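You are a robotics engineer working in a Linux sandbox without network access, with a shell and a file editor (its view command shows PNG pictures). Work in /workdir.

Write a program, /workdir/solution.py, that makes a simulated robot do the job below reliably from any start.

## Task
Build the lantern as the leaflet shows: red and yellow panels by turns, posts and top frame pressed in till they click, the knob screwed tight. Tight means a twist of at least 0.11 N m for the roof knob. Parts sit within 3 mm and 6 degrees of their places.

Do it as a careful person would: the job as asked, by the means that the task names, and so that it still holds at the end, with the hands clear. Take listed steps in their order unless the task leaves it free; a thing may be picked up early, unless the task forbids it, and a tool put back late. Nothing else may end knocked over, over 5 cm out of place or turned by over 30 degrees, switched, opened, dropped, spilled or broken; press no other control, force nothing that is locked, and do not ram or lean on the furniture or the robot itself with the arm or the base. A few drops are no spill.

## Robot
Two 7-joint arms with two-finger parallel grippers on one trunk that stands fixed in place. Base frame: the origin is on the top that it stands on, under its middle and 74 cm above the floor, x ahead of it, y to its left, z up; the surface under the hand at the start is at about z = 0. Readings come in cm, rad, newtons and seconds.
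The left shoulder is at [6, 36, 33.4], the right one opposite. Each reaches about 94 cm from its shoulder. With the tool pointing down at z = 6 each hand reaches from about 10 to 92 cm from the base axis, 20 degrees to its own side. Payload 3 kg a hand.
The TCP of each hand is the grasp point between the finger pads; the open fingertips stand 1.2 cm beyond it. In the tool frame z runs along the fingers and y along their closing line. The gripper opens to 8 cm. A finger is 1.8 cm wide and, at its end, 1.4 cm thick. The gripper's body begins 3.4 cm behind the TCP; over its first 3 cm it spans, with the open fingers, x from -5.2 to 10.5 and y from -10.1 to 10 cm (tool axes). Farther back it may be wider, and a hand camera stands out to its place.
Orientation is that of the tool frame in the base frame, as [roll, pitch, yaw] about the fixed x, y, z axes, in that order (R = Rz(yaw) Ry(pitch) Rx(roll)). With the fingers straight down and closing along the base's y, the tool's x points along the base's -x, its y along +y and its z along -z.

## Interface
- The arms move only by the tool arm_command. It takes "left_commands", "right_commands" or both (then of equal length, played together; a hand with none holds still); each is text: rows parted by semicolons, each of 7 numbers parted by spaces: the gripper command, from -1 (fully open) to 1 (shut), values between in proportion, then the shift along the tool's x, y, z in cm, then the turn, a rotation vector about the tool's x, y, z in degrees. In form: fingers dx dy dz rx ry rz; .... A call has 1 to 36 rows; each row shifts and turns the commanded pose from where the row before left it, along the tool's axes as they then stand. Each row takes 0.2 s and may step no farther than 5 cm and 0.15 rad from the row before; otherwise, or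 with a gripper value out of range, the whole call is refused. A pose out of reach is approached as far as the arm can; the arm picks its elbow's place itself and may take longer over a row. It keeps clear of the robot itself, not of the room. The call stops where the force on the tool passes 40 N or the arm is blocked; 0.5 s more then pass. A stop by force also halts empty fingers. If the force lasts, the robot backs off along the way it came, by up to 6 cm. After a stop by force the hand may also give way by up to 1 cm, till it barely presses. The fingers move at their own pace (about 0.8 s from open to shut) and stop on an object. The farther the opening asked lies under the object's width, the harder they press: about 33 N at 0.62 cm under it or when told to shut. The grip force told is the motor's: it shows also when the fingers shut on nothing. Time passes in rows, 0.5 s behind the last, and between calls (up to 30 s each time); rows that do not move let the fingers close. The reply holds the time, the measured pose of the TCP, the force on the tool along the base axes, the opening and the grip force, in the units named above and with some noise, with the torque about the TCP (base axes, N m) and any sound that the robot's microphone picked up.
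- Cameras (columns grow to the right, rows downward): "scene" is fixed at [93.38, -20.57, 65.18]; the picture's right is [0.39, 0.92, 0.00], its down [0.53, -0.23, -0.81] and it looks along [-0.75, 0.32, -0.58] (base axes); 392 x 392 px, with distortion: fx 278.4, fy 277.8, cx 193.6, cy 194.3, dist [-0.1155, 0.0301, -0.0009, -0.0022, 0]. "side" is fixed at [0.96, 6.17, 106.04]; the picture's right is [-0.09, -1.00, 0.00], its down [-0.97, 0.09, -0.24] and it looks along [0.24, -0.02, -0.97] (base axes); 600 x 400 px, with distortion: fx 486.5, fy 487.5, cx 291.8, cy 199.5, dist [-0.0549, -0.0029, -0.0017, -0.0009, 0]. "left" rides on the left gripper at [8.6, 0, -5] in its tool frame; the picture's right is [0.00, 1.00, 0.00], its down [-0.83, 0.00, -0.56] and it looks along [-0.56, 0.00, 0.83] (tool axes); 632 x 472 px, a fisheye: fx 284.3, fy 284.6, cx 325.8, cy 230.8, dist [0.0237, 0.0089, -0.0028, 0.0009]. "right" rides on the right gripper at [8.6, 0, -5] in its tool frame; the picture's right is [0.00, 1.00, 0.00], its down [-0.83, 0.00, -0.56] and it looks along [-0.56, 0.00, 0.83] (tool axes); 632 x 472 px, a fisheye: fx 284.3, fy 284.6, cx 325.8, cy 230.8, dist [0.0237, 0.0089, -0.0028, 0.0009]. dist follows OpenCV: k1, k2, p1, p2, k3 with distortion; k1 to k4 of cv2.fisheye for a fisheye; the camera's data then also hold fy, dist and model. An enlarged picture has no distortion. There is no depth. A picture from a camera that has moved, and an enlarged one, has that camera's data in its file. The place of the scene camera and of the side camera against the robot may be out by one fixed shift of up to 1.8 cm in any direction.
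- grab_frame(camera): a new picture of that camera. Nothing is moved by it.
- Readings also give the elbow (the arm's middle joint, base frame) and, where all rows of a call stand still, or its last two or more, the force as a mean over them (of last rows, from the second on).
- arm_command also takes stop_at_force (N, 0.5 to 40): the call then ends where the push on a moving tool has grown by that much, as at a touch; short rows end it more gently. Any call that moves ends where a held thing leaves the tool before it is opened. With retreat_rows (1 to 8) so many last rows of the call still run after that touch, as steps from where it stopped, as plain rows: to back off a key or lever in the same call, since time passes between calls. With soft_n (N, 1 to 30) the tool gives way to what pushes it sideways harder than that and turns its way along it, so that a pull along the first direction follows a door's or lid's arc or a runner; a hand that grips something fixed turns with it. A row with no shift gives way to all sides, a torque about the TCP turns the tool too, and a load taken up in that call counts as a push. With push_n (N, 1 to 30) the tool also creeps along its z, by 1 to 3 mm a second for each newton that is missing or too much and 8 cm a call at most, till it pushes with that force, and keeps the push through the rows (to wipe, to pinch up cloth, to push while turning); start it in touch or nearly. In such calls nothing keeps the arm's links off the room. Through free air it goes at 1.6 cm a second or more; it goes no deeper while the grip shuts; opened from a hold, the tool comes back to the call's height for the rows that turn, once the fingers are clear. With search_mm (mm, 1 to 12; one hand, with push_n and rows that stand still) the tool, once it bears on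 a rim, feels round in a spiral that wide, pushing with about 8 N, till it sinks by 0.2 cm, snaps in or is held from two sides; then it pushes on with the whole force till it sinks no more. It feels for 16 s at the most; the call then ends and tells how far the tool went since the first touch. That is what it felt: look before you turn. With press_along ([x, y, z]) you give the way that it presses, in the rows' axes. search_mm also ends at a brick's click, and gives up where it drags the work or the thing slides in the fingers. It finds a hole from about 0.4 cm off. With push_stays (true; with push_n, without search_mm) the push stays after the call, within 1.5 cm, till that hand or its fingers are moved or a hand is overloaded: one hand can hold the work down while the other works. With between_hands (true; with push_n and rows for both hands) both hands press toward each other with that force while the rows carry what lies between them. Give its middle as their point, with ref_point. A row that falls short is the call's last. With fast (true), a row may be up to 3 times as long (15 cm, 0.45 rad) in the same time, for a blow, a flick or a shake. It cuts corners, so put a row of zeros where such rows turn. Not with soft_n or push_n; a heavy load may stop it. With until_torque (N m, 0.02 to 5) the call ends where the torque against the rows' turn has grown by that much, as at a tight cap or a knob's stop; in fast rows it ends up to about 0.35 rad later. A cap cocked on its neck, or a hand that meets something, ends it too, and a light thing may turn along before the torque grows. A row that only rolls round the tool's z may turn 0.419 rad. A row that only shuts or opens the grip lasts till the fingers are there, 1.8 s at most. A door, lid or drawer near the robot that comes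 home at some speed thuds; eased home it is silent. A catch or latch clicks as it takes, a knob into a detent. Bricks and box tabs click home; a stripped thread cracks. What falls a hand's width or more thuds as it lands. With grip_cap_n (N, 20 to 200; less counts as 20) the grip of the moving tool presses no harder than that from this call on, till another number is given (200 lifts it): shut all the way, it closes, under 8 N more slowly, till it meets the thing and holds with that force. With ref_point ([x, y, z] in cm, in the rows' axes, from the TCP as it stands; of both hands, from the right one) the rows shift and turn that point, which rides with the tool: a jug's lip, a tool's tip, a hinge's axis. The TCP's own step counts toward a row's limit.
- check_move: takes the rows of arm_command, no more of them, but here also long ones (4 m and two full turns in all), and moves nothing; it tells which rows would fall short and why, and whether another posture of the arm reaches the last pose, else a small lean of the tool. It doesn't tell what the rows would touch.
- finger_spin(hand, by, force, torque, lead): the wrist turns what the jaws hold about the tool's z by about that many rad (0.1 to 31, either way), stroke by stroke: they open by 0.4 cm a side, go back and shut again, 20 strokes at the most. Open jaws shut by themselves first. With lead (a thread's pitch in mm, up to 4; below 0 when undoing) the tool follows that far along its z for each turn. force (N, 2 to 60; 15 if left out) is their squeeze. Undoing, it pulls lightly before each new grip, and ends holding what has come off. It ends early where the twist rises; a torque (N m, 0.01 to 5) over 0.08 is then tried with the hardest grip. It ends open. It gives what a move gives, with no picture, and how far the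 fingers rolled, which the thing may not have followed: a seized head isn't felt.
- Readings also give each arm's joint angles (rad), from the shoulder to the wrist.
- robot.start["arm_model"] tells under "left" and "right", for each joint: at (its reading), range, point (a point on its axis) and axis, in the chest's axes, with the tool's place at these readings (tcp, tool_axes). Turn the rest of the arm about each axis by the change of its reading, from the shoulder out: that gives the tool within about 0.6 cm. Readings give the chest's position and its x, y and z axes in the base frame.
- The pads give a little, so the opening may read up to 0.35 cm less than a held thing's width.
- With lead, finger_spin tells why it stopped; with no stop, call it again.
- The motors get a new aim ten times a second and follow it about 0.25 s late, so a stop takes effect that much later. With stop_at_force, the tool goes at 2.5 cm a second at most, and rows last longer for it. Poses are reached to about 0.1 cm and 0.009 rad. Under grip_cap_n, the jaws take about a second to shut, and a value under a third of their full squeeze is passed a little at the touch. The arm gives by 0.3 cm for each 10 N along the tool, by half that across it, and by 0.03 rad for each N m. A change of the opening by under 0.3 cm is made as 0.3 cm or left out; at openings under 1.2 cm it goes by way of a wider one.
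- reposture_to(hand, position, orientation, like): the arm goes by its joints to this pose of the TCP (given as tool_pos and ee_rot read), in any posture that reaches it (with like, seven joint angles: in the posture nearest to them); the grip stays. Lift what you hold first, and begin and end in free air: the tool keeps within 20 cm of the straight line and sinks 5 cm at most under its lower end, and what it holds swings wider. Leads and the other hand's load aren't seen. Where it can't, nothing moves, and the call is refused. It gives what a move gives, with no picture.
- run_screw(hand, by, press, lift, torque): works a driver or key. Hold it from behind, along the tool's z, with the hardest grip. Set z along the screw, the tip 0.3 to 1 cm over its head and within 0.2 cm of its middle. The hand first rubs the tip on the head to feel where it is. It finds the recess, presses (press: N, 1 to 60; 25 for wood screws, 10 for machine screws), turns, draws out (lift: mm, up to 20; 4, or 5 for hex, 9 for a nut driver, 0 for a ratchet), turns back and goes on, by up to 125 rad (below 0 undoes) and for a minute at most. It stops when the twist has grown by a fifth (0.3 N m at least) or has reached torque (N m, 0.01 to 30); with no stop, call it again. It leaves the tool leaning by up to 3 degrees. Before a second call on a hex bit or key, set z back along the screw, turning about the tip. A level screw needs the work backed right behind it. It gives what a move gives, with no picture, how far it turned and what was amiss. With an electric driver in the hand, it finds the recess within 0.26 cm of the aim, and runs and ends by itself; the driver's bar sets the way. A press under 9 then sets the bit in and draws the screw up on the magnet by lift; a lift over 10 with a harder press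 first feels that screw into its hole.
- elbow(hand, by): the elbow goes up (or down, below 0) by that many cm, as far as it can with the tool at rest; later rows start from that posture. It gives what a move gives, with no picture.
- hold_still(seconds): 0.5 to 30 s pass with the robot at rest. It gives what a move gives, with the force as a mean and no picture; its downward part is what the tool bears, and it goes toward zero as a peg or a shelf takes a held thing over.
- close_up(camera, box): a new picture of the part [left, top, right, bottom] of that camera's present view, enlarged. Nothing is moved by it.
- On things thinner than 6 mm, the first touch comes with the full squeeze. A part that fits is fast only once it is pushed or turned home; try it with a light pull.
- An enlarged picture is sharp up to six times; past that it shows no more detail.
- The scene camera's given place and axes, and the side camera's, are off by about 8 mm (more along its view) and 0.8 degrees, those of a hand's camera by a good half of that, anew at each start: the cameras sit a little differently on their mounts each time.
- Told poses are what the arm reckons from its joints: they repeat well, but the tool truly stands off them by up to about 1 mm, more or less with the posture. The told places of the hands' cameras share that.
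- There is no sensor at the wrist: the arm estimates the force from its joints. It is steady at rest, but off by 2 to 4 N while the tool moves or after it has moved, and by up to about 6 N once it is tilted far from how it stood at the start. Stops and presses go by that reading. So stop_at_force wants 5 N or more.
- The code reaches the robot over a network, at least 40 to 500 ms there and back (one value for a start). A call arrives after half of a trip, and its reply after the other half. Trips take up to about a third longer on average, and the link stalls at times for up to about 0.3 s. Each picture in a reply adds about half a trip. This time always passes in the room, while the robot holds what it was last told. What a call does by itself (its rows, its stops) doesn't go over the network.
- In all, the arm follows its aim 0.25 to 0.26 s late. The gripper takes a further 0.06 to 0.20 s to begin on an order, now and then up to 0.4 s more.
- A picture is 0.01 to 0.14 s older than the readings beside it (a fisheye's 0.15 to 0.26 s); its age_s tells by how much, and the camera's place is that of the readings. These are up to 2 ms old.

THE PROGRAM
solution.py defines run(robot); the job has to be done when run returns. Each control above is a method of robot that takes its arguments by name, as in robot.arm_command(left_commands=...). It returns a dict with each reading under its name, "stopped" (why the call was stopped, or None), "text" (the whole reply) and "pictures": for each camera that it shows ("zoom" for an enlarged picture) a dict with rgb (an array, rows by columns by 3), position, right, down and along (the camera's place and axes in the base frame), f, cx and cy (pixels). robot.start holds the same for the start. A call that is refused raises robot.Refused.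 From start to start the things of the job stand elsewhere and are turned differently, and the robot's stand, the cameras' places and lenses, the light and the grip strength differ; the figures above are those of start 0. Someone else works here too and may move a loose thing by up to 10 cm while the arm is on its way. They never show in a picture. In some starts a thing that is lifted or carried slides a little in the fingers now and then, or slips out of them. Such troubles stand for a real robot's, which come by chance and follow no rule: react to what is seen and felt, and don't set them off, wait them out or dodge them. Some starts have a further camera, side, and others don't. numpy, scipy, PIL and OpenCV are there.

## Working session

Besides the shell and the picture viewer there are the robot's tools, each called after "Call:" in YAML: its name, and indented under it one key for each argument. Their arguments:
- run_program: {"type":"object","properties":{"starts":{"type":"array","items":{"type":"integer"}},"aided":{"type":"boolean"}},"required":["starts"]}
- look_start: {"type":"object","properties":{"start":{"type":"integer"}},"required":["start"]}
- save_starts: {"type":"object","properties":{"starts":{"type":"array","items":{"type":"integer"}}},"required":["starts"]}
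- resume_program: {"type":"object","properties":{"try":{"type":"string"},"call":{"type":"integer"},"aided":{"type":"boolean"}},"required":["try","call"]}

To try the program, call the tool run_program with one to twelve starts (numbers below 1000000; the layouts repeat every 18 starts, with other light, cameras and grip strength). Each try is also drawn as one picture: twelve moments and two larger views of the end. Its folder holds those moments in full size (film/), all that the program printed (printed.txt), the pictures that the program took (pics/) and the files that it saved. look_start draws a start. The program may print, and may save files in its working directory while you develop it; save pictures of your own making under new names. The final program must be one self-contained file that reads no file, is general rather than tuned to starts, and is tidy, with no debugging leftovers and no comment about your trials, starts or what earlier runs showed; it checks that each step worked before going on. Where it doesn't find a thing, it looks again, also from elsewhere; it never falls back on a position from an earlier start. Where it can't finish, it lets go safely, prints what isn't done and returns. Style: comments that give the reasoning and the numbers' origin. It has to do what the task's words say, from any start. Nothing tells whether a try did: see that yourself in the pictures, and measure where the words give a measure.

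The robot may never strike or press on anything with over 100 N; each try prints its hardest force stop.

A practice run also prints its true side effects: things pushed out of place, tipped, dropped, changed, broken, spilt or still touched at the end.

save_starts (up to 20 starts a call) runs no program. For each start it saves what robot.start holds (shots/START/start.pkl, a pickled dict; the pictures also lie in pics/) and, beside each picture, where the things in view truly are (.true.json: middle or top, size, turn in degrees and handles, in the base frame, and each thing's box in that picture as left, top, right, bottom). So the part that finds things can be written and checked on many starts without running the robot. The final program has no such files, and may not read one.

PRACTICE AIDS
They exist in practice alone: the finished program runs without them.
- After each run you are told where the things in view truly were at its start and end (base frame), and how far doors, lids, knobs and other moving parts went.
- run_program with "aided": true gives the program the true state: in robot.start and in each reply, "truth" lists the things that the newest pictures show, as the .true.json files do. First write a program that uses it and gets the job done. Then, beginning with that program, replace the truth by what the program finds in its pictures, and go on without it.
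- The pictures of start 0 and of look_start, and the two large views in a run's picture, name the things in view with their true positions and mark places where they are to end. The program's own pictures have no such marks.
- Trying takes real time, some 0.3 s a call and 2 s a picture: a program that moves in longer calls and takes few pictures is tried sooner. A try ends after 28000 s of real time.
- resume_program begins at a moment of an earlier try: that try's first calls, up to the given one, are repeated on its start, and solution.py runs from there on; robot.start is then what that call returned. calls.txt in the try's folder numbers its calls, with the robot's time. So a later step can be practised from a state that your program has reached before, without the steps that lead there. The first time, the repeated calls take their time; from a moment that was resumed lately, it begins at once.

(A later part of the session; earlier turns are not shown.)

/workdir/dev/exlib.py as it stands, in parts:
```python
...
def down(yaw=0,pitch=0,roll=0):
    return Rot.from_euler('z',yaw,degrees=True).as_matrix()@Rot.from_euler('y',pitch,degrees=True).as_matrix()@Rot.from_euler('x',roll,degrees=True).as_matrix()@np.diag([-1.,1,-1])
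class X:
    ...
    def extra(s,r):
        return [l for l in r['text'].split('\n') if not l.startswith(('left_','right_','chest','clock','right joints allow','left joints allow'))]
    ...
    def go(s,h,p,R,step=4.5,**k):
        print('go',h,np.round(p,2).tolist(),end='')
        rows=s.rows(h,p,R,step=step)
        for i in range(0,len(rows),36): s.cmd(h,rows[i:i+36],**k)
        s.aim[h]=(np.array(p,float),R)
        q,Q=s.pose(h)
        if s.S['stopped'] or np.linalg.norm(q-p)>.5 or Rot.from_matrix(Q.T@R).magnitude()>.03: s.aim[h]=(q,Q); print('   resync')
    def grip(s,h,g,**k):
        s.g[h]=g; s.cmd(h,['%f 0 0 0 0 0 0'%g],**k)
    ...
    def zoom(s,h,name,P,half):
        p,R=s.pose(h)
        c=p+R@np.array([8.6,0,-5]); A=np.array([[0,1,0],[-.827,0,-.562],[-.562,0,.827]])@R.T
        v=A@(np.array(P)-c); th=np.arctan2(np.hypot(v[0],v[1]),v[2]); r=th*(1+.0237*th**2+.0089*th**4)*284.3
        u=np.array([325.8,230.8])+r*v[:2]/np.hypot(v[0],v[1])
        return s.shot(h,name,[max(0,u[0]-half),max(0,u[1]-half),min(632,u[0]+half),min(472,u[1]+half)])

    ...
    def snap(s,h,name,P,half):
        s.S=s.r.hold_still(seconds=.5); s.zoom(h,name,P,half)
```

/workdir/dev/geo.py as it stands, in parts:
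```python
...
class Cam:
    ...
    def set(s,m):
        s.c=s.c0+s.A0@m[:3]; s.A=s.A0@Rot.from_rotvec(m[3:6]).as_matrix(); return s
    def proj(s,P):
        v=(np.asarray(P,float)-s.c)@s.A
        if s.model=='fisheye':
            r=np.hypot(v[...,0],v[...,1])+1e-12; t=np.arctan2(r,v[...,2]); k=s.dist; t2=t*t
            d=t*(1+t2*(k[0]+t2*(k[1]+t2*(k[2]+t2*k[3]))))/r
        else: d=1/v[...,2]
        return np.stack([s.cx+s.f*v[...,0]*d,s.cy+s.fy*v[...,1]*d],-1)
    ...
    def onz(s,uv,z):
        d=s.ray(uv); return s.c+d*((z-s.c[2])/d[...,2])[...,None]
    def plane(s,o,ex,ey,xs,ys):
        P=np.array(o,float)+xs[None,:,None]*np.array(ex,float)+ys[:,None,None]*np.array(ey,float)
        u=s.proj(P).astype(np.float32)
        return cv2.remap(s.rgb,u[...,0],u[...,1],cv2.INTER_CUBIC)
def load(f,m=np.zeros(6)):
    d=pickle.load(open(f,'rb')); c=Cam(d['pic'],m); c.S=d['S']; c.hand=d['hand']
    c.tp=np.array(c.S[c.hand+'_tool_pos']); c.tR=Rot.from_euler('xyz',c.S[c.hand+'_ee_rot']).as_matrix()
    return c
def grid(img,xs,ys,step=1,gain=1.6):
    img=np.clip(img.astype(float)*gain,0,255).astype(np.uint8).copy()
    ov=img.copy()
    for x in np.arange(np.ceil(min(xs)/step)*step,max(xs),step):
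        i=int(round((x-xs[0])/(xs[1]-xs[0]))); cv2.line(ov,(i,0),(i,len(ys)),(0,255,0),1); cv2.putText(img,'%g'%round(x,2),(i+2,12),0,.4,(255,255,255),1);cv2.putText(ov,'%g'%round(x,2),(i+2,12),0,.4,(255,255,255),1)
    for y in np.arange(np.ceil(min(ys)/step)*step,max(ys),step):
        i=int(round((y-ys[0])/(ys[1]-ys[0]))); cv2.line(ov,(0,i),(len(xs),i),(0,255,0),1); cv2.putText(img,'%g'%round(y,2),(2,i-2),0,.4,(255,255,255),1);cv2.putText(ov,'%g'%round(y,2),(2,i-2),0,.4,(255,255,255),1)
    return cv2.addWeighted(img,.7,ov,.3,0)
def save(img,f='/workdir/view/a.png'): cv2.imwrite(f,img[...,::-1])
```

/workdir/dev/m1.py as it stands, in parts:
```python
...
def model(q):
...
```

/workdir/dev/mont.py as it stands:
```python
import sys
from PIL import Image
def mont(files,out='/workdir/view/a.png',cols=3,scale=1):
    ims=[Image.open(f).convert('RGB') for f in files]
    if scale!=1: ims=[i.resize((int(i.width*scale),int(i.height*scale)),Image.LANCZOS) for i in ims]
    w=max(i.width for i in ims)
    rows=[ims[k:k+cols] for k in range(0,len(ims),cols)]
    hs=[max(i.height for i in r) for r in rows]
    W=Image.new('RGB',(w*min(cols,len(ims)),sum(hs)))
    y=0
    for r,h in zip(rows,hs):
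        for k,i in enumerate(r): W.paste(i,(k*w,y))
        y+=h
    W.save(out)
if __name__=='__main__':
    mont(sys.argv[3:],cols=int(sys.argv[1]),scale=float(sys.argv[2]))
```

```bash
cd /workdir/runs/004_start16; grep -B1 resync printed.txt | cut -c1-300; python3 ../../dev/mont.py 4 0.75 holder0.png holder1.png knob0.png knob1.png roof0.png roof2.png post0.png post1.png post2.png frame2.png panel0.png candle0.png
```

```text
go left [36.16, 20.79, 12.87]   [36.61, 21.05, 12.96] [3.135, 0.409, -2.66] F [1.4, 1.9, 1.3] w 8.0 0.0 None 99.8 ['left hand out of reach, approached as far as the arm can: row 5 (row 5: joint 7 at its end (1 is at the shoulder); short by 0.4 cm and 0.052 rad)']
   resync
```

View /workdir/view/a.png

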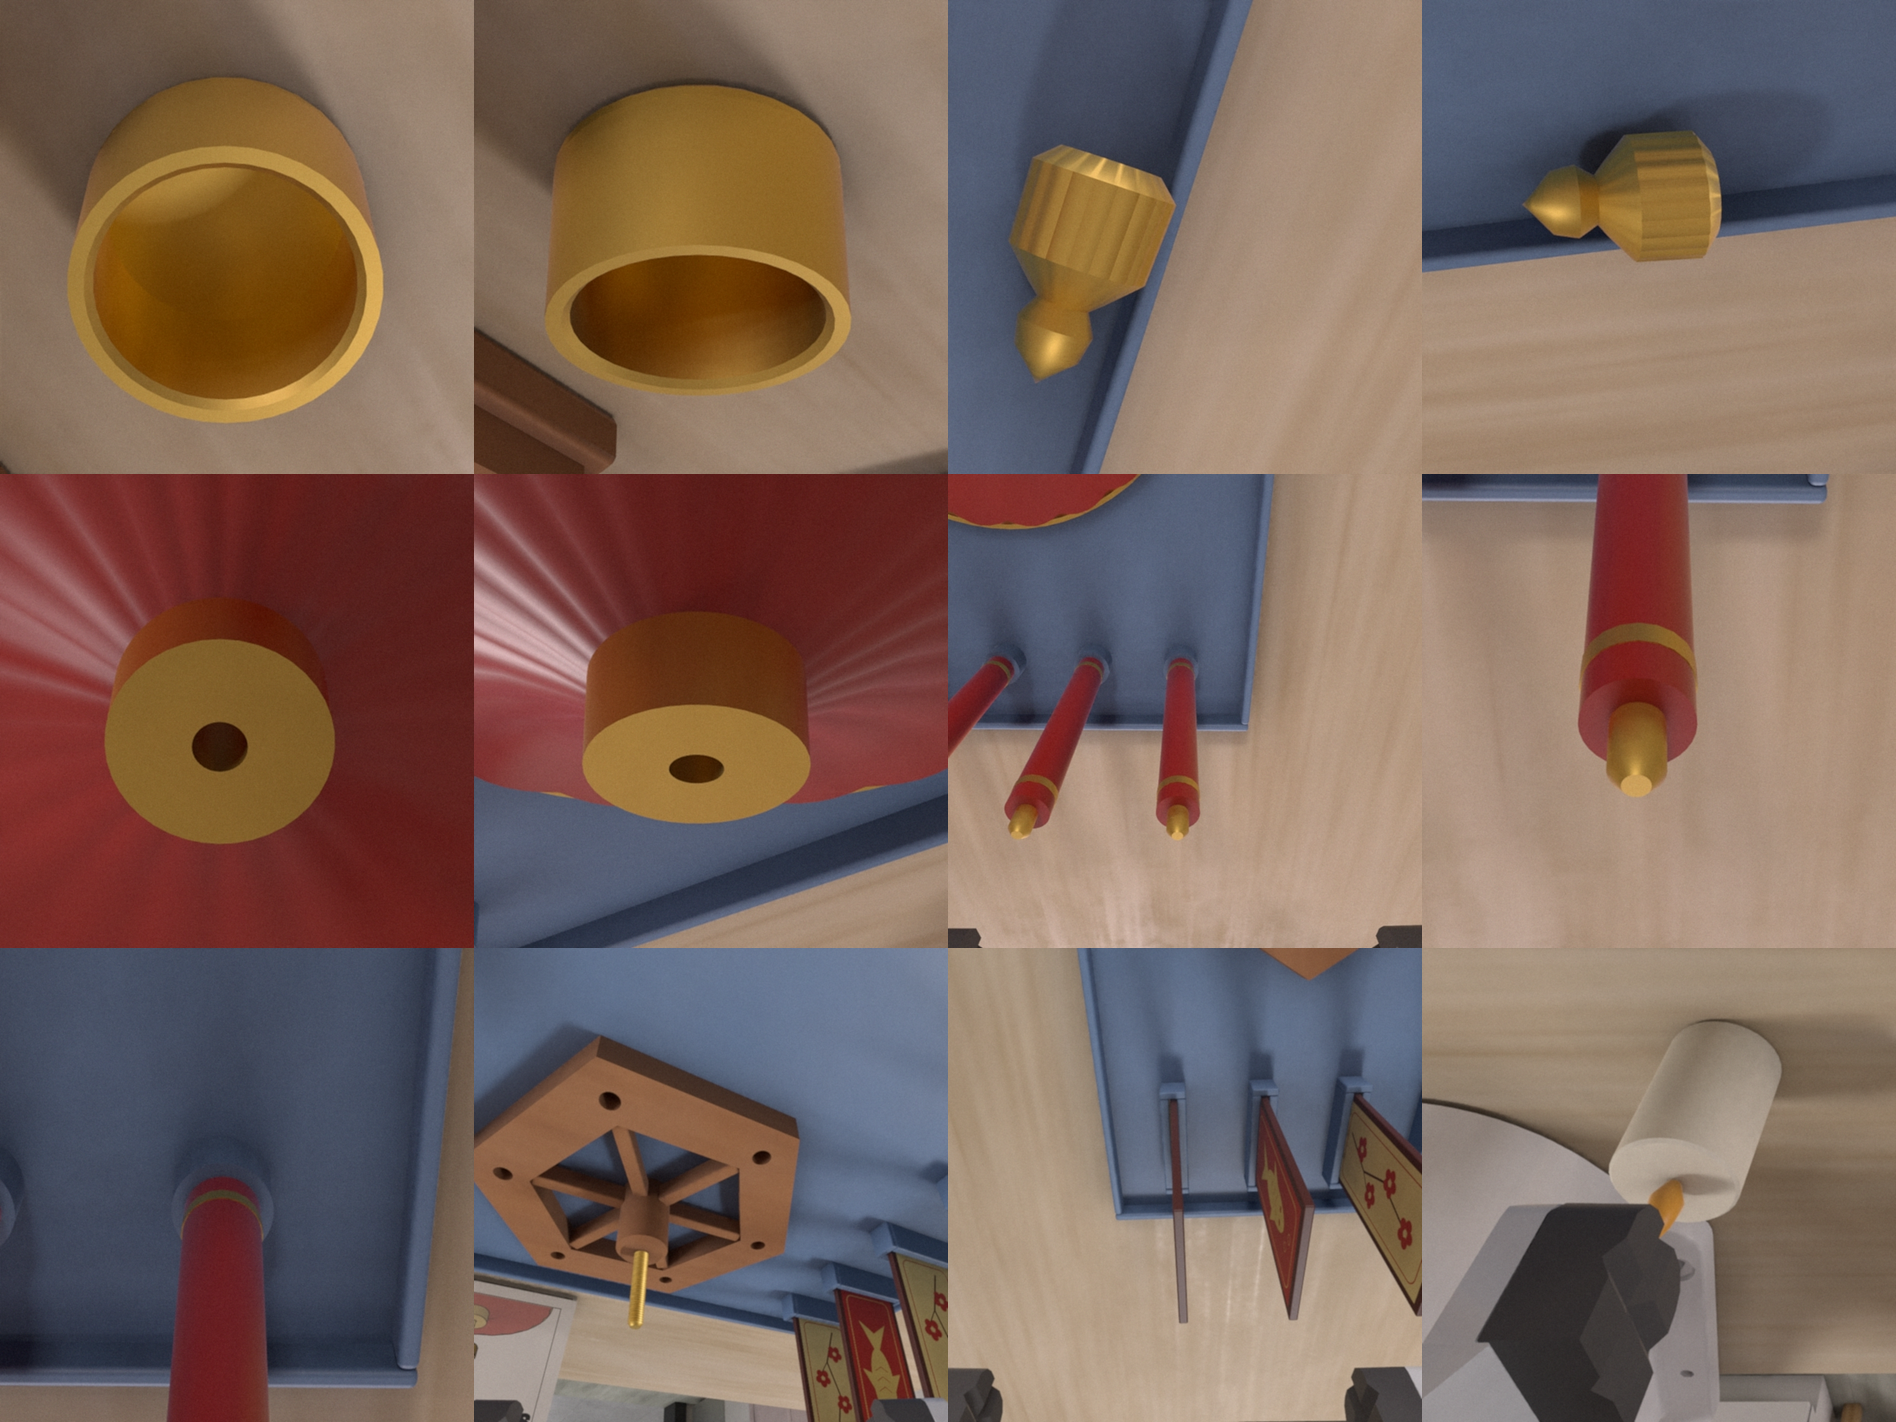

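```bash
cd /workdir; cat >> dev/geo.py <<'E'
def logimg(c,s=1.0):
    if not hasattr(c,'L'): c.L=np.log(cv2.GaussianBlur(c.rgb.astype(np.float32),(0,0),s)+8)
    return c.L
def search(c,P,T,O,W,reach):
    """P points, T tangents, O outward dirs, W (n,3) channel weights: feature rises outward. reach px"""
    u=c.proj(P); t=c.proj(P+.01*T)-u; n=np.stack([t[:,1],-t[:,0]],1); n/=np.linalg.norm(n,axis=1,keepdims=True)+1e-12
    n*=np.sign(((c.proj(P+.01*O)-u)*n).sum(1))[:,None]
    t=np.stack([-n[:,1],n[:,0]],1)
    s=np.arange(-reach-2,reach+2.01,.5)
    L=logimg(c); acc=0
    for k in (-2,0,2):
        g=(u[:,None]+s[None,:,None]*n[:,None]+k*t[:,None]).astype(np.float32)
        acc=acc+cv2.remap(L,g[...,0],g[...,1],cv2.INTER_LINEAR,borderMode=cv2.BORDER_REPLICATE)/3
    if W is None:
        d=np.linalg.norm(acc[:,6:]-acc[:,:-6],axis=2)
    else:
        f=(acc*W[:,None]).sum(2) if W.ndim==2 else acc@W; d=f[:,6:]-f[:,:-6]
    s=s[3:-3]
    k=np.clip(np.argmax(d[:,1:-1]*np.exp(-.5*(s[1:-1]/reach)**2),1)+1,1,len(s)-2); i=np.arange(len(k))
    a,b,e=d[i,k-1],d[i,k],d[i,k+1]
    off=s[k]+.5*np.clip((a-e)/(2*(a-2*b+e)-1e-9),-1,1)
    H,Wd=L.shape[:2]
    ok=(b>.06)&(u[:,0]>3)&(u[:,1]>3)&(u[:,0]<Wd-4)&(u[:,1]<H-4)
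    return u+off[:,None]*n,n,ok
def fit(cams,model,q0,reaches,mount=None,prior=None,show=None):
    """model(q,cam)->P,T,O,W ; mount(q)->6"""
    q=np.array(q0,float)
    for r in reaches:
        obs=[]
        for c in cams:
            if mount: c.set(mount(q,c))
            P,T,O,W=model(q,c); obs.append(search(c,P,T,O,W,r))
        def res(q):
            out=[]
            for c,(m,n,ok) in zip(cams,obs):
                if mount: c.set(mount(q,c))
                P=model(q,c)[0]
                out.append((((c.proj(P)-m)*n).sum(1))[ok])
            if prior: out.append(prior(q))
            return np.concatenate(out)
        q=least_squares(res,q,loss='cauchy',f_scale=max(.5,r/5),max_nfev=15).x
    e=res(q); print('n',len(e),'med',np.median(abs(e)).round(3),'inl',(abs(e)<1).mean().round(2))
    if show:
        ims=[]
        for c,(m,n,ok) in zip(cams,obs):
            im=np.clip(c.rgb*1.4,0,255).astype(np.uint8)
            for p in c.proj(model(q,c)[0]): cv2.circle(im,tuple(int(v) for v in (p*16)),16,(0,255,0),-1,cv2.LINE_AA,4)
            ims.append(im)
        save(np.hstack(ims[:3]))
    return q
def Rz(a): return Rot.from_euler('z',a).as_matrix()
E
cat > dev/m3.py <<'E'
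import sys; sys.path.insert(0,'/workdir/dev')
from geo import *
np.set_printoptions(precision=3,suppress=True,linewidth=150)
def base(x,y,a,z,Rh=6.4,rh=.45,sw=.19,dz=.15,Rt=8.3,c=None):
    P=[];T=[];O=[];W=[]
    for k in range(6):
        b=a+k*np.pi/3; e=np.array([np.cos(b),np.sin(b),0]); m=np.array([np.cos(b+np.pi/6),np.sin(b+np.pi/6),0]); t=np.array([-m[1],m[0],0])
        g=np.linspace(0,2*np.pi,16,endpoint=False); n=np.stack([np.cos(g),np.sin(g),0*g],1)
        P.append(Rh*e+rh*n-[0,0,dz]); T.append(np.cross([0,0,1],n)); O.append(n); W.append(np.tile([.4,.4,.2],(16,1)))
        s=np.linspace(-1.9,1.9,9)[:,None]
        for sg in (-1,1):
            P.append(m*(Rh*.866025+sg*sw)+t*s-[0,0,dz]); T.append(t+0*s); O.append(sg*m+0*s); W.append(np.tile([.4,.4,.2],(9,1)))
        v=np.array([x,y,z])+m*7-c.c0
        P.append(m*Rt*.866025+t*s*1.8); T.append(t+0*s); O.append(m+0*s); W.append(np.tile([-1,1,0.],(9,1))*(v@m>.3*abs(v[2])))
    return np.vstack(P)+[x,y,z],np.vstack(T),np.vstack(O),np.vstack(W)
if __name__=='__main__':
  for h in 'rl':
    cams=[load(f'/workdir/runs/004_start16/{h}cal{i}.pkl') for i in range(6)]
    # per view offset first
    per=[]
    for c in cams:
        best=None
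        q=fit([c],lambda q,c:base(q[0],q[1],q[2],2.4,c=c),[39,0,-np.pi/2],[30,20,10,6,4]); per.append(q)
    print(np.array(per))
    def r(q): 
        return np.concatenate([ (Cam(c.p,q[:6]).proj(np.array([[q[6]+6*np.cos(k),q[7]+6*np.sin(k),2.4] for k in range(6)]))-Cam(c.p).proj(np.array([[p[0]+6*np.cos(k),p[1]+6*np.sin(k),2.4] for k in range(6)]))).ravel() for c,p in zip(cams,per)]+[q[3:6]*1000])
    q0=least_squares(r,[0,0,0,0,0,0,39,0]).x; print(q0)
    q=fit(cams,lambda q,c:base(*q[6:],c=c),[*q0,-np.pi/2,2.4,6.4,.45,.19,.15,8.3],[12,8,5,3,3],mount=lambda q,c:q[:6],show=1)
    print(q); np.save(f'/workdir/dev/mount16{h}.npy',q[:6])
    for c in cams:
        print(fit([c],lambda p,c:base(*p,*q[10:],c=c),q[6:10],[3,3])-q[6:10])
E
python3 dev/m3.py | grep -v '^n [0-9][0-9][0-9] '
```

```text
[[39.008 -0.297 -1.567]
 [39.164 -0.126 -1.563]
 [39.12   0.206 -1.567]
 [38.77   0.238 -1.567]
 [39.189  0.237 -1.568]
 [39.061 -0.248 -1.566]]
[ 0.291 -0.073 -0.084  0.001 -0.001 -0.    38.913 -0.018]
n 1422 med 0.284 inl 0.94
[ 0.277 -0.25   1.08  -0.005 -0.003  0.008 38.918 -0.017 -1.574  2.446  5.982  0.389  0.159  0.009  7.864]
[-0.001  0.002  0.    -0.012]
[0.005 0.003 0.001 0.011]
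[ 0.009  0.009 -0.    -0.022]
[ 0.01  -0.011 -0.     0.028]
[-0.003 -0.002 -0.002  0.009]
[ 0.002 -0.     0.    -0.012]
n 98 med 1.692 inl 0.45
n 83 med 2.134 inl 0.34
[[38.765  0.116 -1.535]
 [39.228 -0.27  -1.568]
 [39.316  0.01  -1.561]
 [38.833  0.146 -1.571]
 [39.238  0.189 -1.563]
 [38.725  0.088 -1.592]]
[-0.183 -0.036  0.098 -0.003  0.003  0.001 38.983 -0.005]
n 1422 med 0.318 inl 0.86
[ 0.225  0.065  0.024 -0.     0.002  0.001 39.127 -0.058 -1.564  2.23   6.006  0.379  0.151 -0.031  7.941]
[ 0.003 -0.012 -0.001 -0.01 ]
[ 0.003  0.006 -0.001  0.003]
[ 0.    -0.02   0.001  0.005]
[-0.009  0.011 -0.    -0.007]
[0.008 0.038 0.001 0.019]
[ 0.001  0.    -0.    -0.004]
```

```bash
cd /workdir; cat > dev/m4.py <<'E'
import sys; sys.path.insert(0,'/workdir/dev')
from m3 import *
sets={'16r':([f'004_start16/rcal{i}' for i in range(6)],[39,0,-90]),'16l':([f'004_start16/lcal{i}' for i in range(6)],[39,0,-90]),'0r':([f'003_start0/bz{i}' for i in range(5)],[31.3,5.1,-92])}
D=(6.0,.42,.19,.15,7.9)
for name,(fs,B) in sets.items():
    cams=[load(f'/workdir/runs/{f}.pkl') for f in fs]; a=np.radians(B[2])
    per=[]
    for c in cams:
        # dark blobs: coarse scale/shift search
        L=logimg(c).mean(2); best=None
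        P,T,O,W=base(0,0,a,0,*D,c=c); k=W[:,0]>0; Pi=(P-.15*O)[k]; Po=(P+.25*O)[k]
        for z in np.arange(1,4,.4):
          for dx in np.arange(-1,1,.12):
            for dy in np.arange(-1,1,.12):
                o=[B[0]+dx,B[1]+dy,z]; u=c.proj(Pi+o).astype(np.float32); v=c.proj(Po+o).astype(np.float32)
                s=(cv2.remap(L,v[None,:,0],v[None,:,1],1,borderMode=1)-cv2.remap(L,u[None,:,0],u[None,:,1],1,borderMode=1)).mean()
                if best is None or s>best[0]: best=(s,o)
        o=best[1]
        q=fit([c],lambda q,c:base(*q,*D,c=c),[o[0],o[1],a,o[2]],[6,4,3]); per.append(q)
    def r(q): 
        return np.concatenate([ (Cam(c.p,q[:6]).proj(np.array([[q[6]+6*np.cos(k),q[7]+6*np.sin(k),2.4] for k in range(6)]))-Cam(c.p).proj(np.array([[p[0]+6*np.cos(k),p[1]+6*np.sin(k),p[3]] for k in range(6)]))).ravel() for c,p in zip(cams,per)]+[q[3:6]*100])
    q0=least_squares(r,[0,0,0,0,0,0,*B[:2]]).x
    q=fit(cams,lambda q,c:base(*q[6:],c=c),[*q0,a,2.4,*D],[6,4,3,3],mount=lambda q,c:q[:6],show=name=='16l',prior=(lambda q:[(q[10]-6)*1000]) if name=='0r' else None)
    print(name,q); np.save(f'/workdir/dev/mount{name}.npy',q[:6])
    for c in cams:
        print(fit([c],lambda p,c:base(*p,*q[10:],c=c),q[6:10],[3,3])-q[6:10])
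E
python3 dev/m4.py | grep -v '^n [0-9][0-9][0-9] '
```

```text
n 1422 med 0.283 inl 0.94
16r [ 0.277 -0.25   1.079 -0.005 -0.003  0.008 38.918 -0.017 -1.574  2.446  5.982  0.389  0.159  0.009  7.863]
[-0.001  0.002  0.    -0.013]
[0.005 0.003 0.001 0.011]
[ 0.009  0.009 -0.    -0.022]
[ 0.01  -0.011 -0.     0.028]
[-0.003 -0.002 -0.002  0.009]
[ 0.002 -0.     0.    -0.012]
n 1422 med 0.324 inl 0.85
16l [ 0.225  0.065  0.024 -0.     0.002  0.001 39.127 -0.058 -1.564  2.229  6.006  0.379  0.151 -0.032  7.942]
[ 0.003 -0.012 -0.001 -0.01 ]
[ 0.003  0.006 -0.001  0.003]
[ 0.    -0.021  0.001  0.004]
[-0.01   0.011 -0.    -0.007]
[0.009 0.038 0.001 0.019]
[ 0.001  0.    -0.    -0.004]
n 1153 med 0.275 inl 0.93
0r [ 0.258  4.078 -5.762 -0.005 -0.002  0.005 31.271  5.056 -1.612 10.514  6.     0.409  0.176  0.086  7.833]
[ 0.005  0.01  -0.    -0.001]
[ 0.004 -0.026 -0.     0.004]
[-0.003  0.002 -0.     0.001]
[ 0.016 -0.001 -0.     0.025]
[ 0.    -0.005 -0.    -0.012]
```

View /workdir/view/a.png

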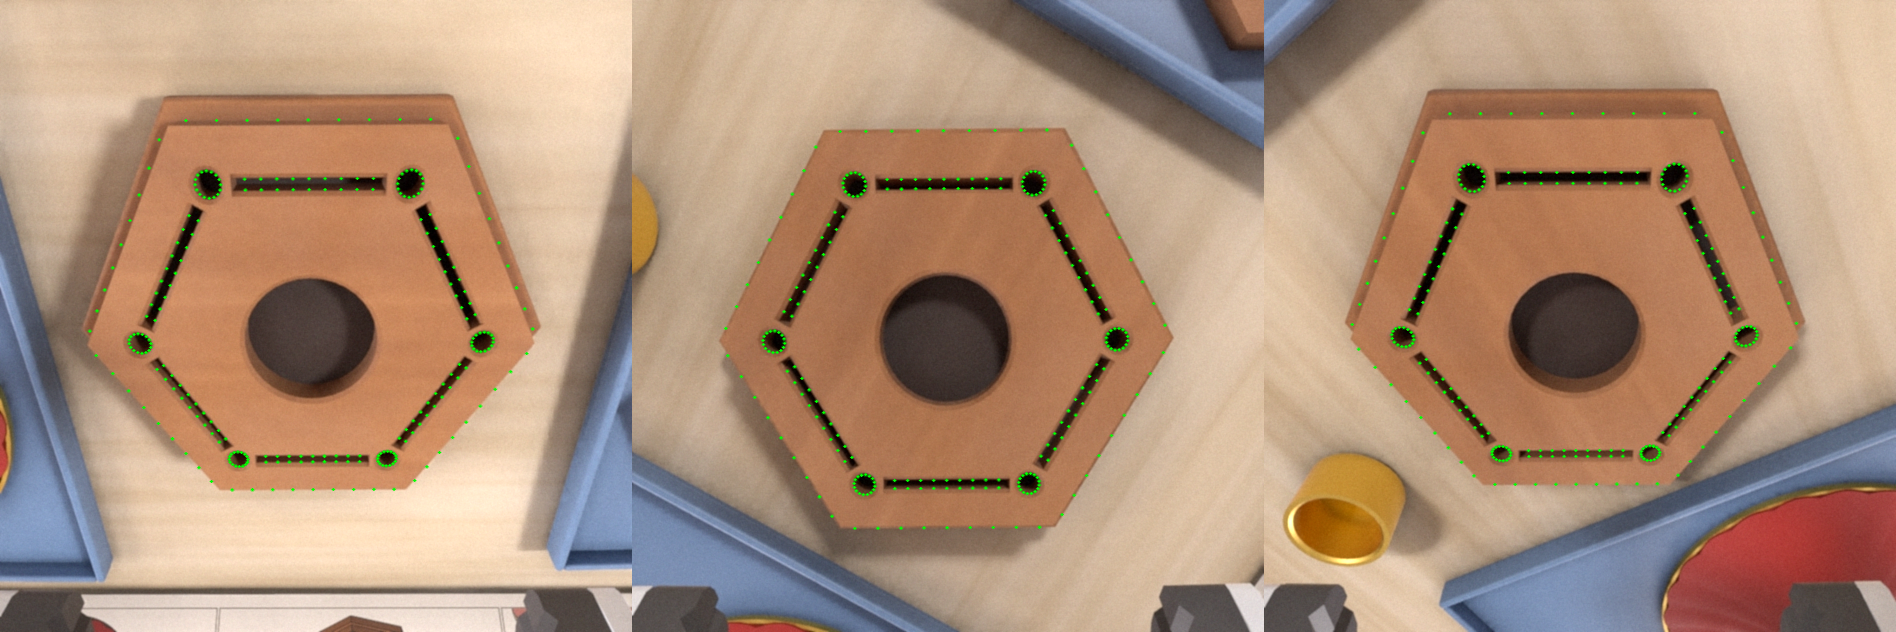

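```bash
cd /workdir; python3 - <<'E'
s=open('dev/geo.py').read()
s=s.replace("c.L=np.log(cv2.GaussianBlur(c.rgb.astype(np.float32),(0,0),s)+8)","c.L=cv2.GaussianBlur(c.rgb.astype(np.float32),(0,0),s)+4")
s=s.replace("    if W is None:\n","    acc=acc/acc.mean(1,keepdims=True)\n    if W is None:\n")
open('dev/geo.py','w').write(s)
s=open('dev/exlib.py').read()
s+='''
    def width(s,h,w,**k): s.grip(h,1-w/4,**k)
    def rel(s,h,d,**k): s.go(h,s.aim[h][0]+np.array(d),s.aim[h][1],**k)
    def rest(s,h,t=.5):
        s.S=s.r.hold_still(seconds=t); print('   rest',s.S[h+'_tool_pos'],s.S[h+'_contact_force'],s.S[h+'_wrist_torque'],s.S[h+'_gripper_width'],s.extra(s.S))
'''
open('dev/exlib.py','w').write(s)
E
python3 dev/m4.py | grep -v '^n [0-9][0-9][0-9] ' | grep -v '^\['
cat dev/exlib.py > solution.py; cat >> solution.py <<'E'
def run(robot):
    x=X(robot); h='right'
    x.width(h,3)
    x.go(h,[48.8,-35.5,14.5],down(-90)); x.go(h,[48.8,-35.5,10.6],down(-90))
    x.grip(h,1); x.rel(h,[0,0,4],step=2); x.rest(h)
    x.zoom(h,'hp0',[48.8,-35.5,9],130)
    x.go(h,[45,-33,17],down(-60)); x.snap(h,'sock',[48.8,-35.5,1.5],40)
    x.go(h,[39,-12,22],down(0)); x.snap(h,'hp1',[39,-12,17],130)
    x.go('left',[42,20,25],down(0)); x.go('left',[39,4,21],down(-90,-35))
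    x.snap('left','sp0',[39,-12,18],90); x.snap('left','sp1',[39,-12,12.8],40); x.snap('left','sp2',[39,-12,23],50)
    x.go('left',[42,20,25],down(0)); x.go('left',[47.7,35.8,20],down(90))
    # into the hole at (39,-6)
    x.go(h,[39-.06,-6,14],down(0)); x.rel(h,[0,0,-1]); x.snap(h,'ins0',[39,-6,2.4],50)
    for k in range(9):
        x.rel(h,[0,0,-.25]); x.rest(h)
        if x.S['right_contact_force'][2]>30: break
    x.snap(h,'ins1',[39,-6,2.4],50)
    x.width(h,3); x.rel(h,[0,0,6]); x.go(h,[39,-12,22],down(0))
    h='left'
    x.width(h,2); x.go(h,[47.7,35.8,13.5],down(92)); x.go(h,[47.7,35.8,11.2],down(92)); x.grip(h,1); x.rel(h,[0,0,4],step=2); x.rest(h)
    x.zoom(h,'hq0',[47.7,35.8,9],130)
    x.go(h,[47.7,30,17],down(60)); x.snap(h,'slot',[47.7,35.8,1.5],60)
    x.go(h,[39,12,22],down(0)); x.snap(h,'hq1',[39,12,17],130)
    x.go('right',[39,-5,22],down(90,-35))
    x.snap('right','sq0',[39,12,17.5],90)
    x.go('right',[39,-15,24],down(0))
E
```

```text
n 1421 med 0.241 inl 0.95
16r [ 0.274 -0.241  1.079 -0.005 -0.002  0.008 38.918 -0.015 -1.574  2.478  5.983  0.407  0.177  0.049  7.846]
n 1417 med 0.261 inl 0.94
16l [ 0.221  0.077  0.01   0.     0.002  0.    39.126 -0.055 -1.564  2.27   6.009  0.403  0.173  0.018  7.916]
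n 1153 med 0.258 inl 0.94
0r [ 0.257  3.977 -5.594 -0.005 -0.001  0.005 31.271  5.057 -1.612 10.311  6.     0.418  0.185  0.091  7.836]
```

Call:
resume_program:
  try: "004_start16"
  call: 97
  aided: true

```text
start 16: the program ran to its end; ended at 210 s after 67 calls; force stops 0; side effects: ln panel5 is still touched; picture: runs/005_start16/film.png
truly, at the start (base frame, cm): lantern base middle [39.0, 0.0, 1.2], turned -90.0 degrees; candle holder middle [25.4, -2.7, 1.4], turned -48.0 degrees; battery candle middle [14.7, 24.1, 3.5], turned 100.0 degrees; fish panel middle [26.7, 35.2, 6.1], turned -88.0 degrees; blossom panel middle [35.3, 35.5, 6.1], turned -88.0 degrees; fish panel middle [30.9, 35.3, 6.1], turned -88.0 degrees; blossom panel middle [39.5, 35.6, 6.1], turned -88.0 degrees; fish panel middle [43.7, 35.7, 6.1], turned -88.0 degrees; blossom panel middle [47.7, 35.8, 6.1], turned -88.0 degrees; lantern roof middle [42.0, -21.1, 2.9], turned -91.0 degrees; lantern post middle [27.8, -35.2, 6.7], turned -91.0 degrees; lantern post middle [32.0, -35.2, 6.7], turned -91.0 degrees; lantern post middle [36.2, -35.3, 6.7], turned -91.0 degrees; lantern post middle [40.4, -35.4, 6.7], turned -91.0 degrees; lantern post middle [44.6, -35.5, 6.7], turned -91.0 degrees; lantern post middle [48.8, -35.5, 6.7], turned -91.0 degrees
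truly, at the end (base frame, cm): lantern base middle [39.0, 0.0, 1.2], turned -90.0 degrees; candle holder middle [25.4, -2.7, 1.4], turned -48.0 degrees; battery candle middle [14.7, 24.1, 3.5], turned 100.0 degrees; fish panel middle [26.7, 35.2, 6.1], turned -88.0 degrees; blossom panel middle [35.3, 35.5, 6.1], turned -88.0 degrees; fish panel middle [30.9, 35.3, 6.1], turned -88.0 degrees; blossom panel middle [39.5, 35.6, 6.1], turned -88.0 degrees; fish panel middle [43.7, 35.7, 6.1], turned -88.0 degrees; blossom panel middle [38.9, 12.0, 16.9], turned 180.0 degrees; lantern roof middle [42.0, -21.1, 2.9], turned -91.0 degrees; lantern post middle [27.8, -35.2, 6.7], turned -91.0 degrees; lantern post middle [32.0, -35.2, 6.7], turned -91.0 degrees; lantern post middle [36.2, -35.3, 6.7], turned -91.0 degrees; lantern post middle [40.4, -35.4, 6.7], turned -91.0 degrees; lantern post middle [44.6, -35.5, 6.7], turned -91.0 degrees; lantern post middle [38.9, -6.0, 7.3], turned -1.0 degrees
4] F [3.3, 1.6, 7.5] w 1.17 31.1 None 172.3 []
   rest [38.89, -5.99, 12.23] [3.2, 1.5, 7.7] [-0.33, 0.15, 0.02] 1.17 []
go right [38.94, -6.0, 11.75]   [38.85, -6.05, 11.78] [3.138, -0.004, -3.14] F [3.1, 1.3, 1.0] w 1.17 31.0 None 174.3 []
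   rest [38.85, -6.05, 11.78] [2.6, 1.0, 0.0] [-0.1, 0.13, 0.07] 1.17 []
go right [38.94, -6.0, 11.5]   [38.84, -6.05, 11.5] [3.14, -0.005, -3.14] F [1.8, 0.9, 0.1] w 1.17 30.5 None 176.2 []
   rest [38.84, -6.05, 11.51] [1.6, 0.9, -0.1] [-0.13, 0.13, 0.12] 1.17 []
go right [38.94, -6.0, 11.25]   [38.85, -6.04, 11.33] [3.14, -0.005, -3.14] F [0.9, 0.8, 1.1] w 1.17 31.1 None 178.1 []
   rest [38.83, -6.04, 11.33] [1.3, 0.9, 0.8] [-0.12, 0.13, 0.09] 1.17 []
go right [38.94, -6.0, 11.0]   [38.88, -5.99, 11.31] [3.14, -0.007, -3.14] F [0.0, -0.2, 8.7] w 1.17 31.0 None 180.1 []
   rest [38.89, -5.99, 11.31] [0.5, 0.0, 8.3] [-0.14, 0.18, 0.09] 1.17 []
go right [38.94, -6.0, 10.75]   [38.91, -5.97, 11.23] [3.14, -0.005, -3.14] F [1.2, -1.1, 13.2] w 1.17 31.5 None 182.0 ['heard: snap']
   rest [38.91, -5.97, 11.23] [3.2, 0.0, 8.4] [-0.2, 0.08, 0.03] 1.17 []
   [38.92, -5.97, 11.22] [3.14, -0.009, -3.14] F [1.0, 0.9, -0.8] w 2.98 0.0 None 186.2 []
go right [38.94, -6.0, 16.75]   [38.82, -6.06, 16.8] [3.138, -0.009, -3.14] F [2.8, 2.4, -1.9] w 2.98 0.1 None 187.2 []
go right [39, -12, 22]   [38.9, -12.06, 21.98] [3.137, -0.007, -3.14] F [1.3, 2.2, -0.8] w 2.98 0.0 None 188.2 []
   [47.67, 35.78, 19.97] [3.14, -0.002, -1.58] F [0.2, -0.5, 1.6] w 1.98 0.1 None 189.6 []
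go left [47.7, 35.8, 13.5]   [47.66, 35.74, 13.48] [3.138, -0.003, -1.547] F [-0.5, 1.3, 1.6] w 1.98 0.1 None 190.7 []
go left [47.7, 35.8, 11.2]   [47.63, 35.83, 11.14] [3.138, -0.003, -1.547] F [-1.0, -0.1, 0.7] w 1.98 0.1 None 191.4 []
   [47.66, 35.82, 11.15] [-3.142, -0.003, -1.54] F [0.9, -0.4, 0.6] w 0.24 30.7 None 192.4 []
go left [47.7, 35.8, 15.2]   [47.63, 35.79, 15.17] [3.138, -0.004, -1.539] F [-0.3, 1.4, -1.1] w 0.24 31.5 None 193.4 []
   rest [47.65, 35.8, 15.16] [-0.1, 1.3, -1.1] [-0.1, 0.23, -0.04] 0.22 []
go left [47.7, 30.0, 17.0]   [47.63, 29.93, 17.02] [3.138, 0.002, -2.098] F [0.1, 0.9, -0.3] w 0.22 31.6 None 196.5 []
go left [39, 12, 22]   [38.81, 11.98, 21.92] [3.136, 0.0, 3.135] F [0.8, 1.5, -1.1] w 0.22 30.7 None 200.4 []
go right [39, -5, 22]   [38.91, -5.07, 22.07] [3.138, 0.607, -1.567] F [1.8, 1.2, 0.2] w 2.98 0.1 None 205.1 []
go right [39, -15, 24]   [38.9, -15.06, 24.04] [-3.14, 0.0, 3.14] F [0.6, 1.5, -1.6] w 2.98 0.0 None 209.7 []
```

```bash
cd /workdir/runs/005_start16; grep -v '^go' printed.txt | sed -n 1,14p | cut -c1-150; python3 ../../dev/mont.py 4 0.75 hp1.png sock.png sp0.png sp1.png sp2.png ins0.png ins1.png hq0.png slot.png hq1.png sq0.png
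```

```text
   [48.84, -35.52, 24.97] [3.138, -0.002, 1.569] F [2.6, 2.1, -0.2] w 2.98 0.0 None 132.3 []
   [48.72, -35.55, 10.6] [-3.136, -0.002, 1.571] F [1.2, 1.4, 0.0] w 1.17 31.1 None 135.5 []
   rest [48.75, -35.53, 14.6] [2.0, 1.9, -0.4] [-0.22, 0.09, -0.23] 1.17 []
   rest [38.8, -6.02, 12.76] [2.8, 1.7, -0.1] [-0.3, 0.32, 0.1] 1.17 []
   rest [38.81, -6.05, 12.54] [2.7, 1.2, 0.3] [-0.27, 0.3, 0.07] 1.17 []
   rest [38.85, -6.06, 12.35] [3.5, 1.9, 1.8] [-0.28, 0.23, 0.06] 1.17 []
   rest [38.89, -5.99, 12.23] [3.2, 1.5, 7.7] [-0.33, 0.15, 0.02] 1.17 []
   rest [38.85, -6.05, 11.78] [2.6, 1.0, 0.0] [-0.1, 0.13, 0.07] 1.17 []
   rest [38.84, -6.05, 11.51] [1.6, 0.9, -0.1] [-0.13, 0.13, 0.12] 1.17 []
   rest [38.83, -6.04, 11.33] [1.3, 0.9, 0.8] [-0.12, 0.13, 0.09] 1.17 []
   rest [38.89, -5.99, 11.31] [0.5, 0.0, 8.3] [-0.14, 0.18, 0.09] 1.17 []
   rest [38.91, -5.97, 11.23] [3.2, 0.0, 8.4] [-0.2, 0.08, 0.03] 1.17 []
   [38.92, -5.97, 11.22] [3.14, -0.009, -3.14] F [1.0, 0.9, -0.8] w 2.98 0.0 None 186.2 []
   [47.67, 35.78, 19.97] [3.14, -0.002, -1.58] F [0.2, -0.5, 1.6] w 1.98 0.1 None 189.6 []
```

View /workdir/view/a.png

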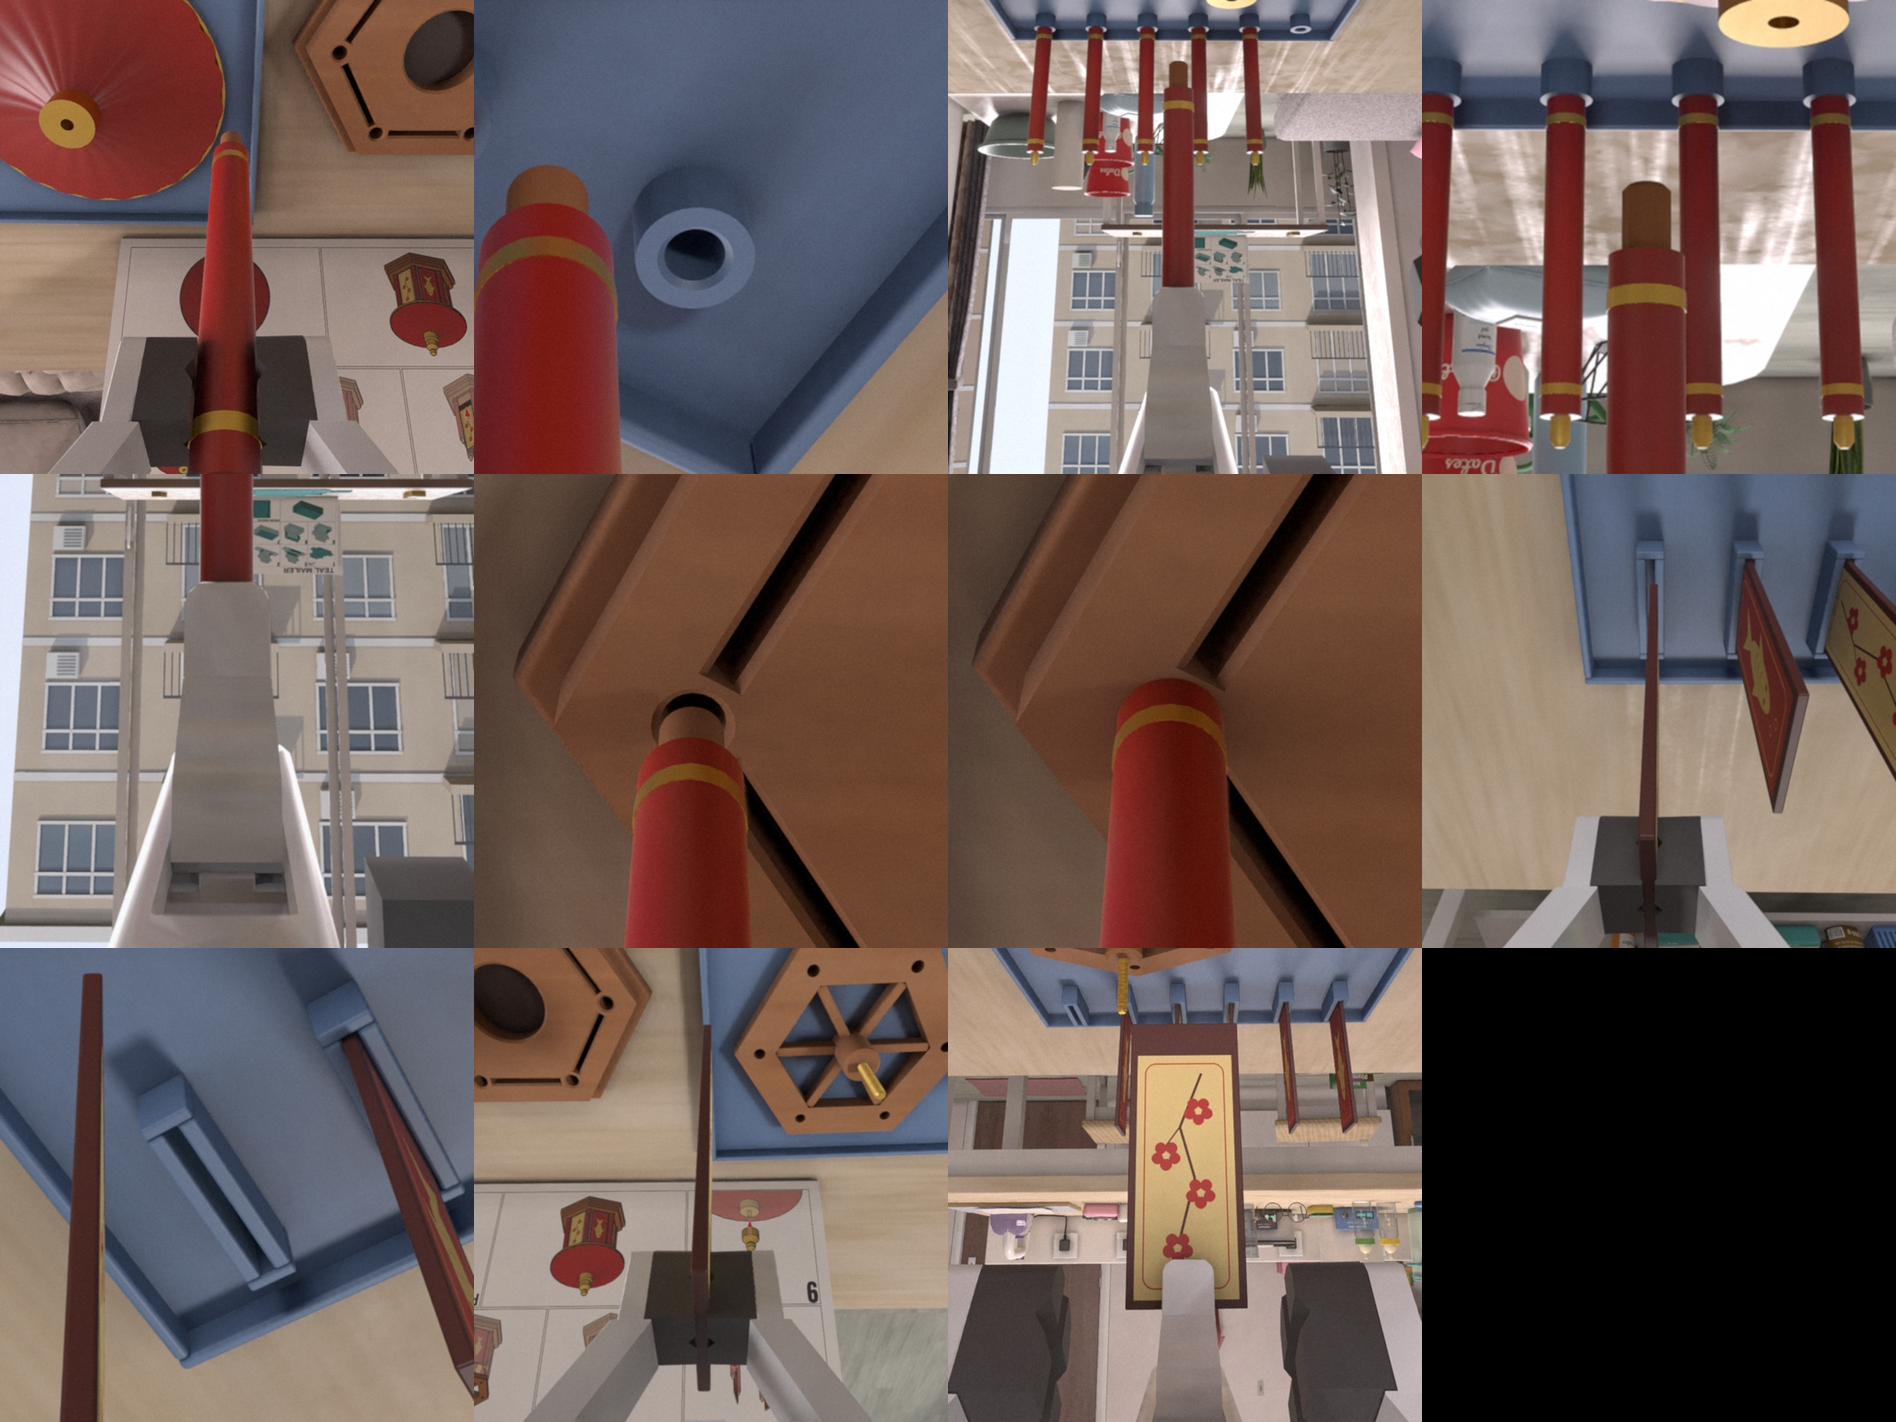

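```bash
cd /workdir; cat >> dev/geo.py <<'E'
def frame_of(axis):
    a=np.asarray(axis,float); a=a/np.linalg.norm(a); e=np.cross(a,[1,0,0] if abs(a[0])<.8 else [0,1,0]); e/=np.linalg.norm(e)
    return np.stack([e,np.cross(a,e),a],1)
def lathe(prof,eye,n=20,per=4):
    """outline candidates in the solid's frame"""
    prof=np.asarray(prof,float); P=[];T=[]
    g=np.arctan2(eye[1],eye[0]); D=np.hypot(eye[0],eye[1])
    for (r0,h0),(r1,h1) in zip(prof[:-1],prof[1:]):
        if h1-h0>1e-6:
            k=(r1-r0)/(h1-h0); c=np.clip((r0+k*(eye[2]-h0))/D,-1,1)
            for sg in (-1,1):
                a=g+sg*np.arccos(c); s=np.linspace(.15,.85,per)[:,None]
                A=np.array([r0*np.cos(a),r0*np.sin(a),h0]); B=np.array([r1*np.cos(a),r1*np.sin(a),h1])
                P.append(A+s*(B-A)); T.append((B-A)/np.linalg.norm(B-A)+0*s)
    a=g+np.linspace(0,2*np.pi,n,endpoint=False)
    for r,h in prof:
        P.append(np.stack([r*np.cos(a),r*np.sin(a),h+0*a],1)); T.append(np.stack([-np.sin(a),np.cos(a),0*a],1))
    P=np.vstack(P);T=np.vstack(T); d=P-eye; d/=np.linalg.norm(d,axis=1,keepdims=True); N=np.cross(T,d); N/=np.linalg.norm(N,axis=1,keepdims=True)+1e-9
    def hit(Q):
        X=Q[:,None]+d[:,None]*np.arange(-6,6.001,.02)[None,:,None]
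        return (np.hypot(X[...,0],X[...,1])<np.interp(X[...,2],prof[:,1],prof[:,0],left=-1,right=-1)).any(1)
    a,b=hit(P+.03*N),hit(P-.03*N)
    return P,T,N*np.where(a,-1,1)[:,None],a!=b
E
cat > dev/m5.py <<'E'
import sys; sys.path.insert(0,'/workdir/dev')
from geo import *
np.set_printoptions(precision=3,suppress=True,linewidth=150)
M={'left':np.load('/workdir/dev/mount16l.npy'),'right':np.load('/workdir/dev/mount16r.npy')}
def L(f):
    c=load(f'/workdir/runs/{f}.pkl'); return c.set(M[c.hand])
def side(c,o,w,z0,z1,step=.5,res=.02):
    d=np.array(o[:2])-c.c[:2]; d/=np.linalg.norm(d)
    xs=np.arange(-w,w,res); zs=np.arange(z1,z0,-res)
    return grid(c.plane([o[0],o[1],0],[d[1],-d[0],0],[0,0,1],xs,zs),xs,zs,step,1.2)
def hs(ims):
    H=max(i.shape[0] for i in ims); return np.hstack([np.pad(i,((0,H-i.shape[0]),(0,4),(0,0))) for i in ims])
if __name__=='__main__':
    a=L('005_start16/sp0'); print(a.S['right_tool_pos']); b=L('005_start16/sq0'); print(b.S['left_tool_pos'])
    xs=np.arange(-3,3,.015); zs=np.arange(24,10.5,-.015)
    k=L('004_start16/knob0'); 
    def kn(q,c):
        prof=[(q[4],0),(q[5],q[6]),(q[5],q[7]),(q[8],q[9]),(q[10],q[11]),(q[12],q[13]),(.01,q[14])]
        R=frame_of([np.cos(q[3]),np.sin(q[3]),q[15]]); o=q[:3]
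        P,T,O,v=lathe(prof,(c.c-o)@R)
        return P@R.T+o,T@R.T,O@R.T,v[:,None]*np.array([-.5,-.5,1])
    p=k.onz(np.array([(1105-948)/.75,165/.75]),1.8); t=k.onz(np.array([(1037-948)/.75,381/.75]),1.8); print(p,t,np.linalg.norm(p-t))
    d=(t-p)/np.linalg.norm(t-p); xk=np.arange(-2,2,.008); yk=np.arange(4.6,-.6,-.008)
    save(hs([side(a,a.S['right_tool_pos'],2.5,11,25.5,res=.016),grid(b.plane([b.S['left_tool_pos'][0],12,0],[1,0,0],[0,0,1],xs,zs),xs,zs,.5,1),grid(k.plane(p,np.cross(d,[0,0,1]),d,xk,yk),xk,yk,.5,1.1),side(L('004_start16/frame3'),[40.5,23.3],2.5,0,8,res=.01)]))
E
python3 dev/m5.py
```

```text
[38.93, -12.05, 22.01]
[38.83, 12.04, 21.96]
[ 25.968 -25.136   1.8  ] [ 26.238 -21.419   1.8  ] 3.7263934150752225
```

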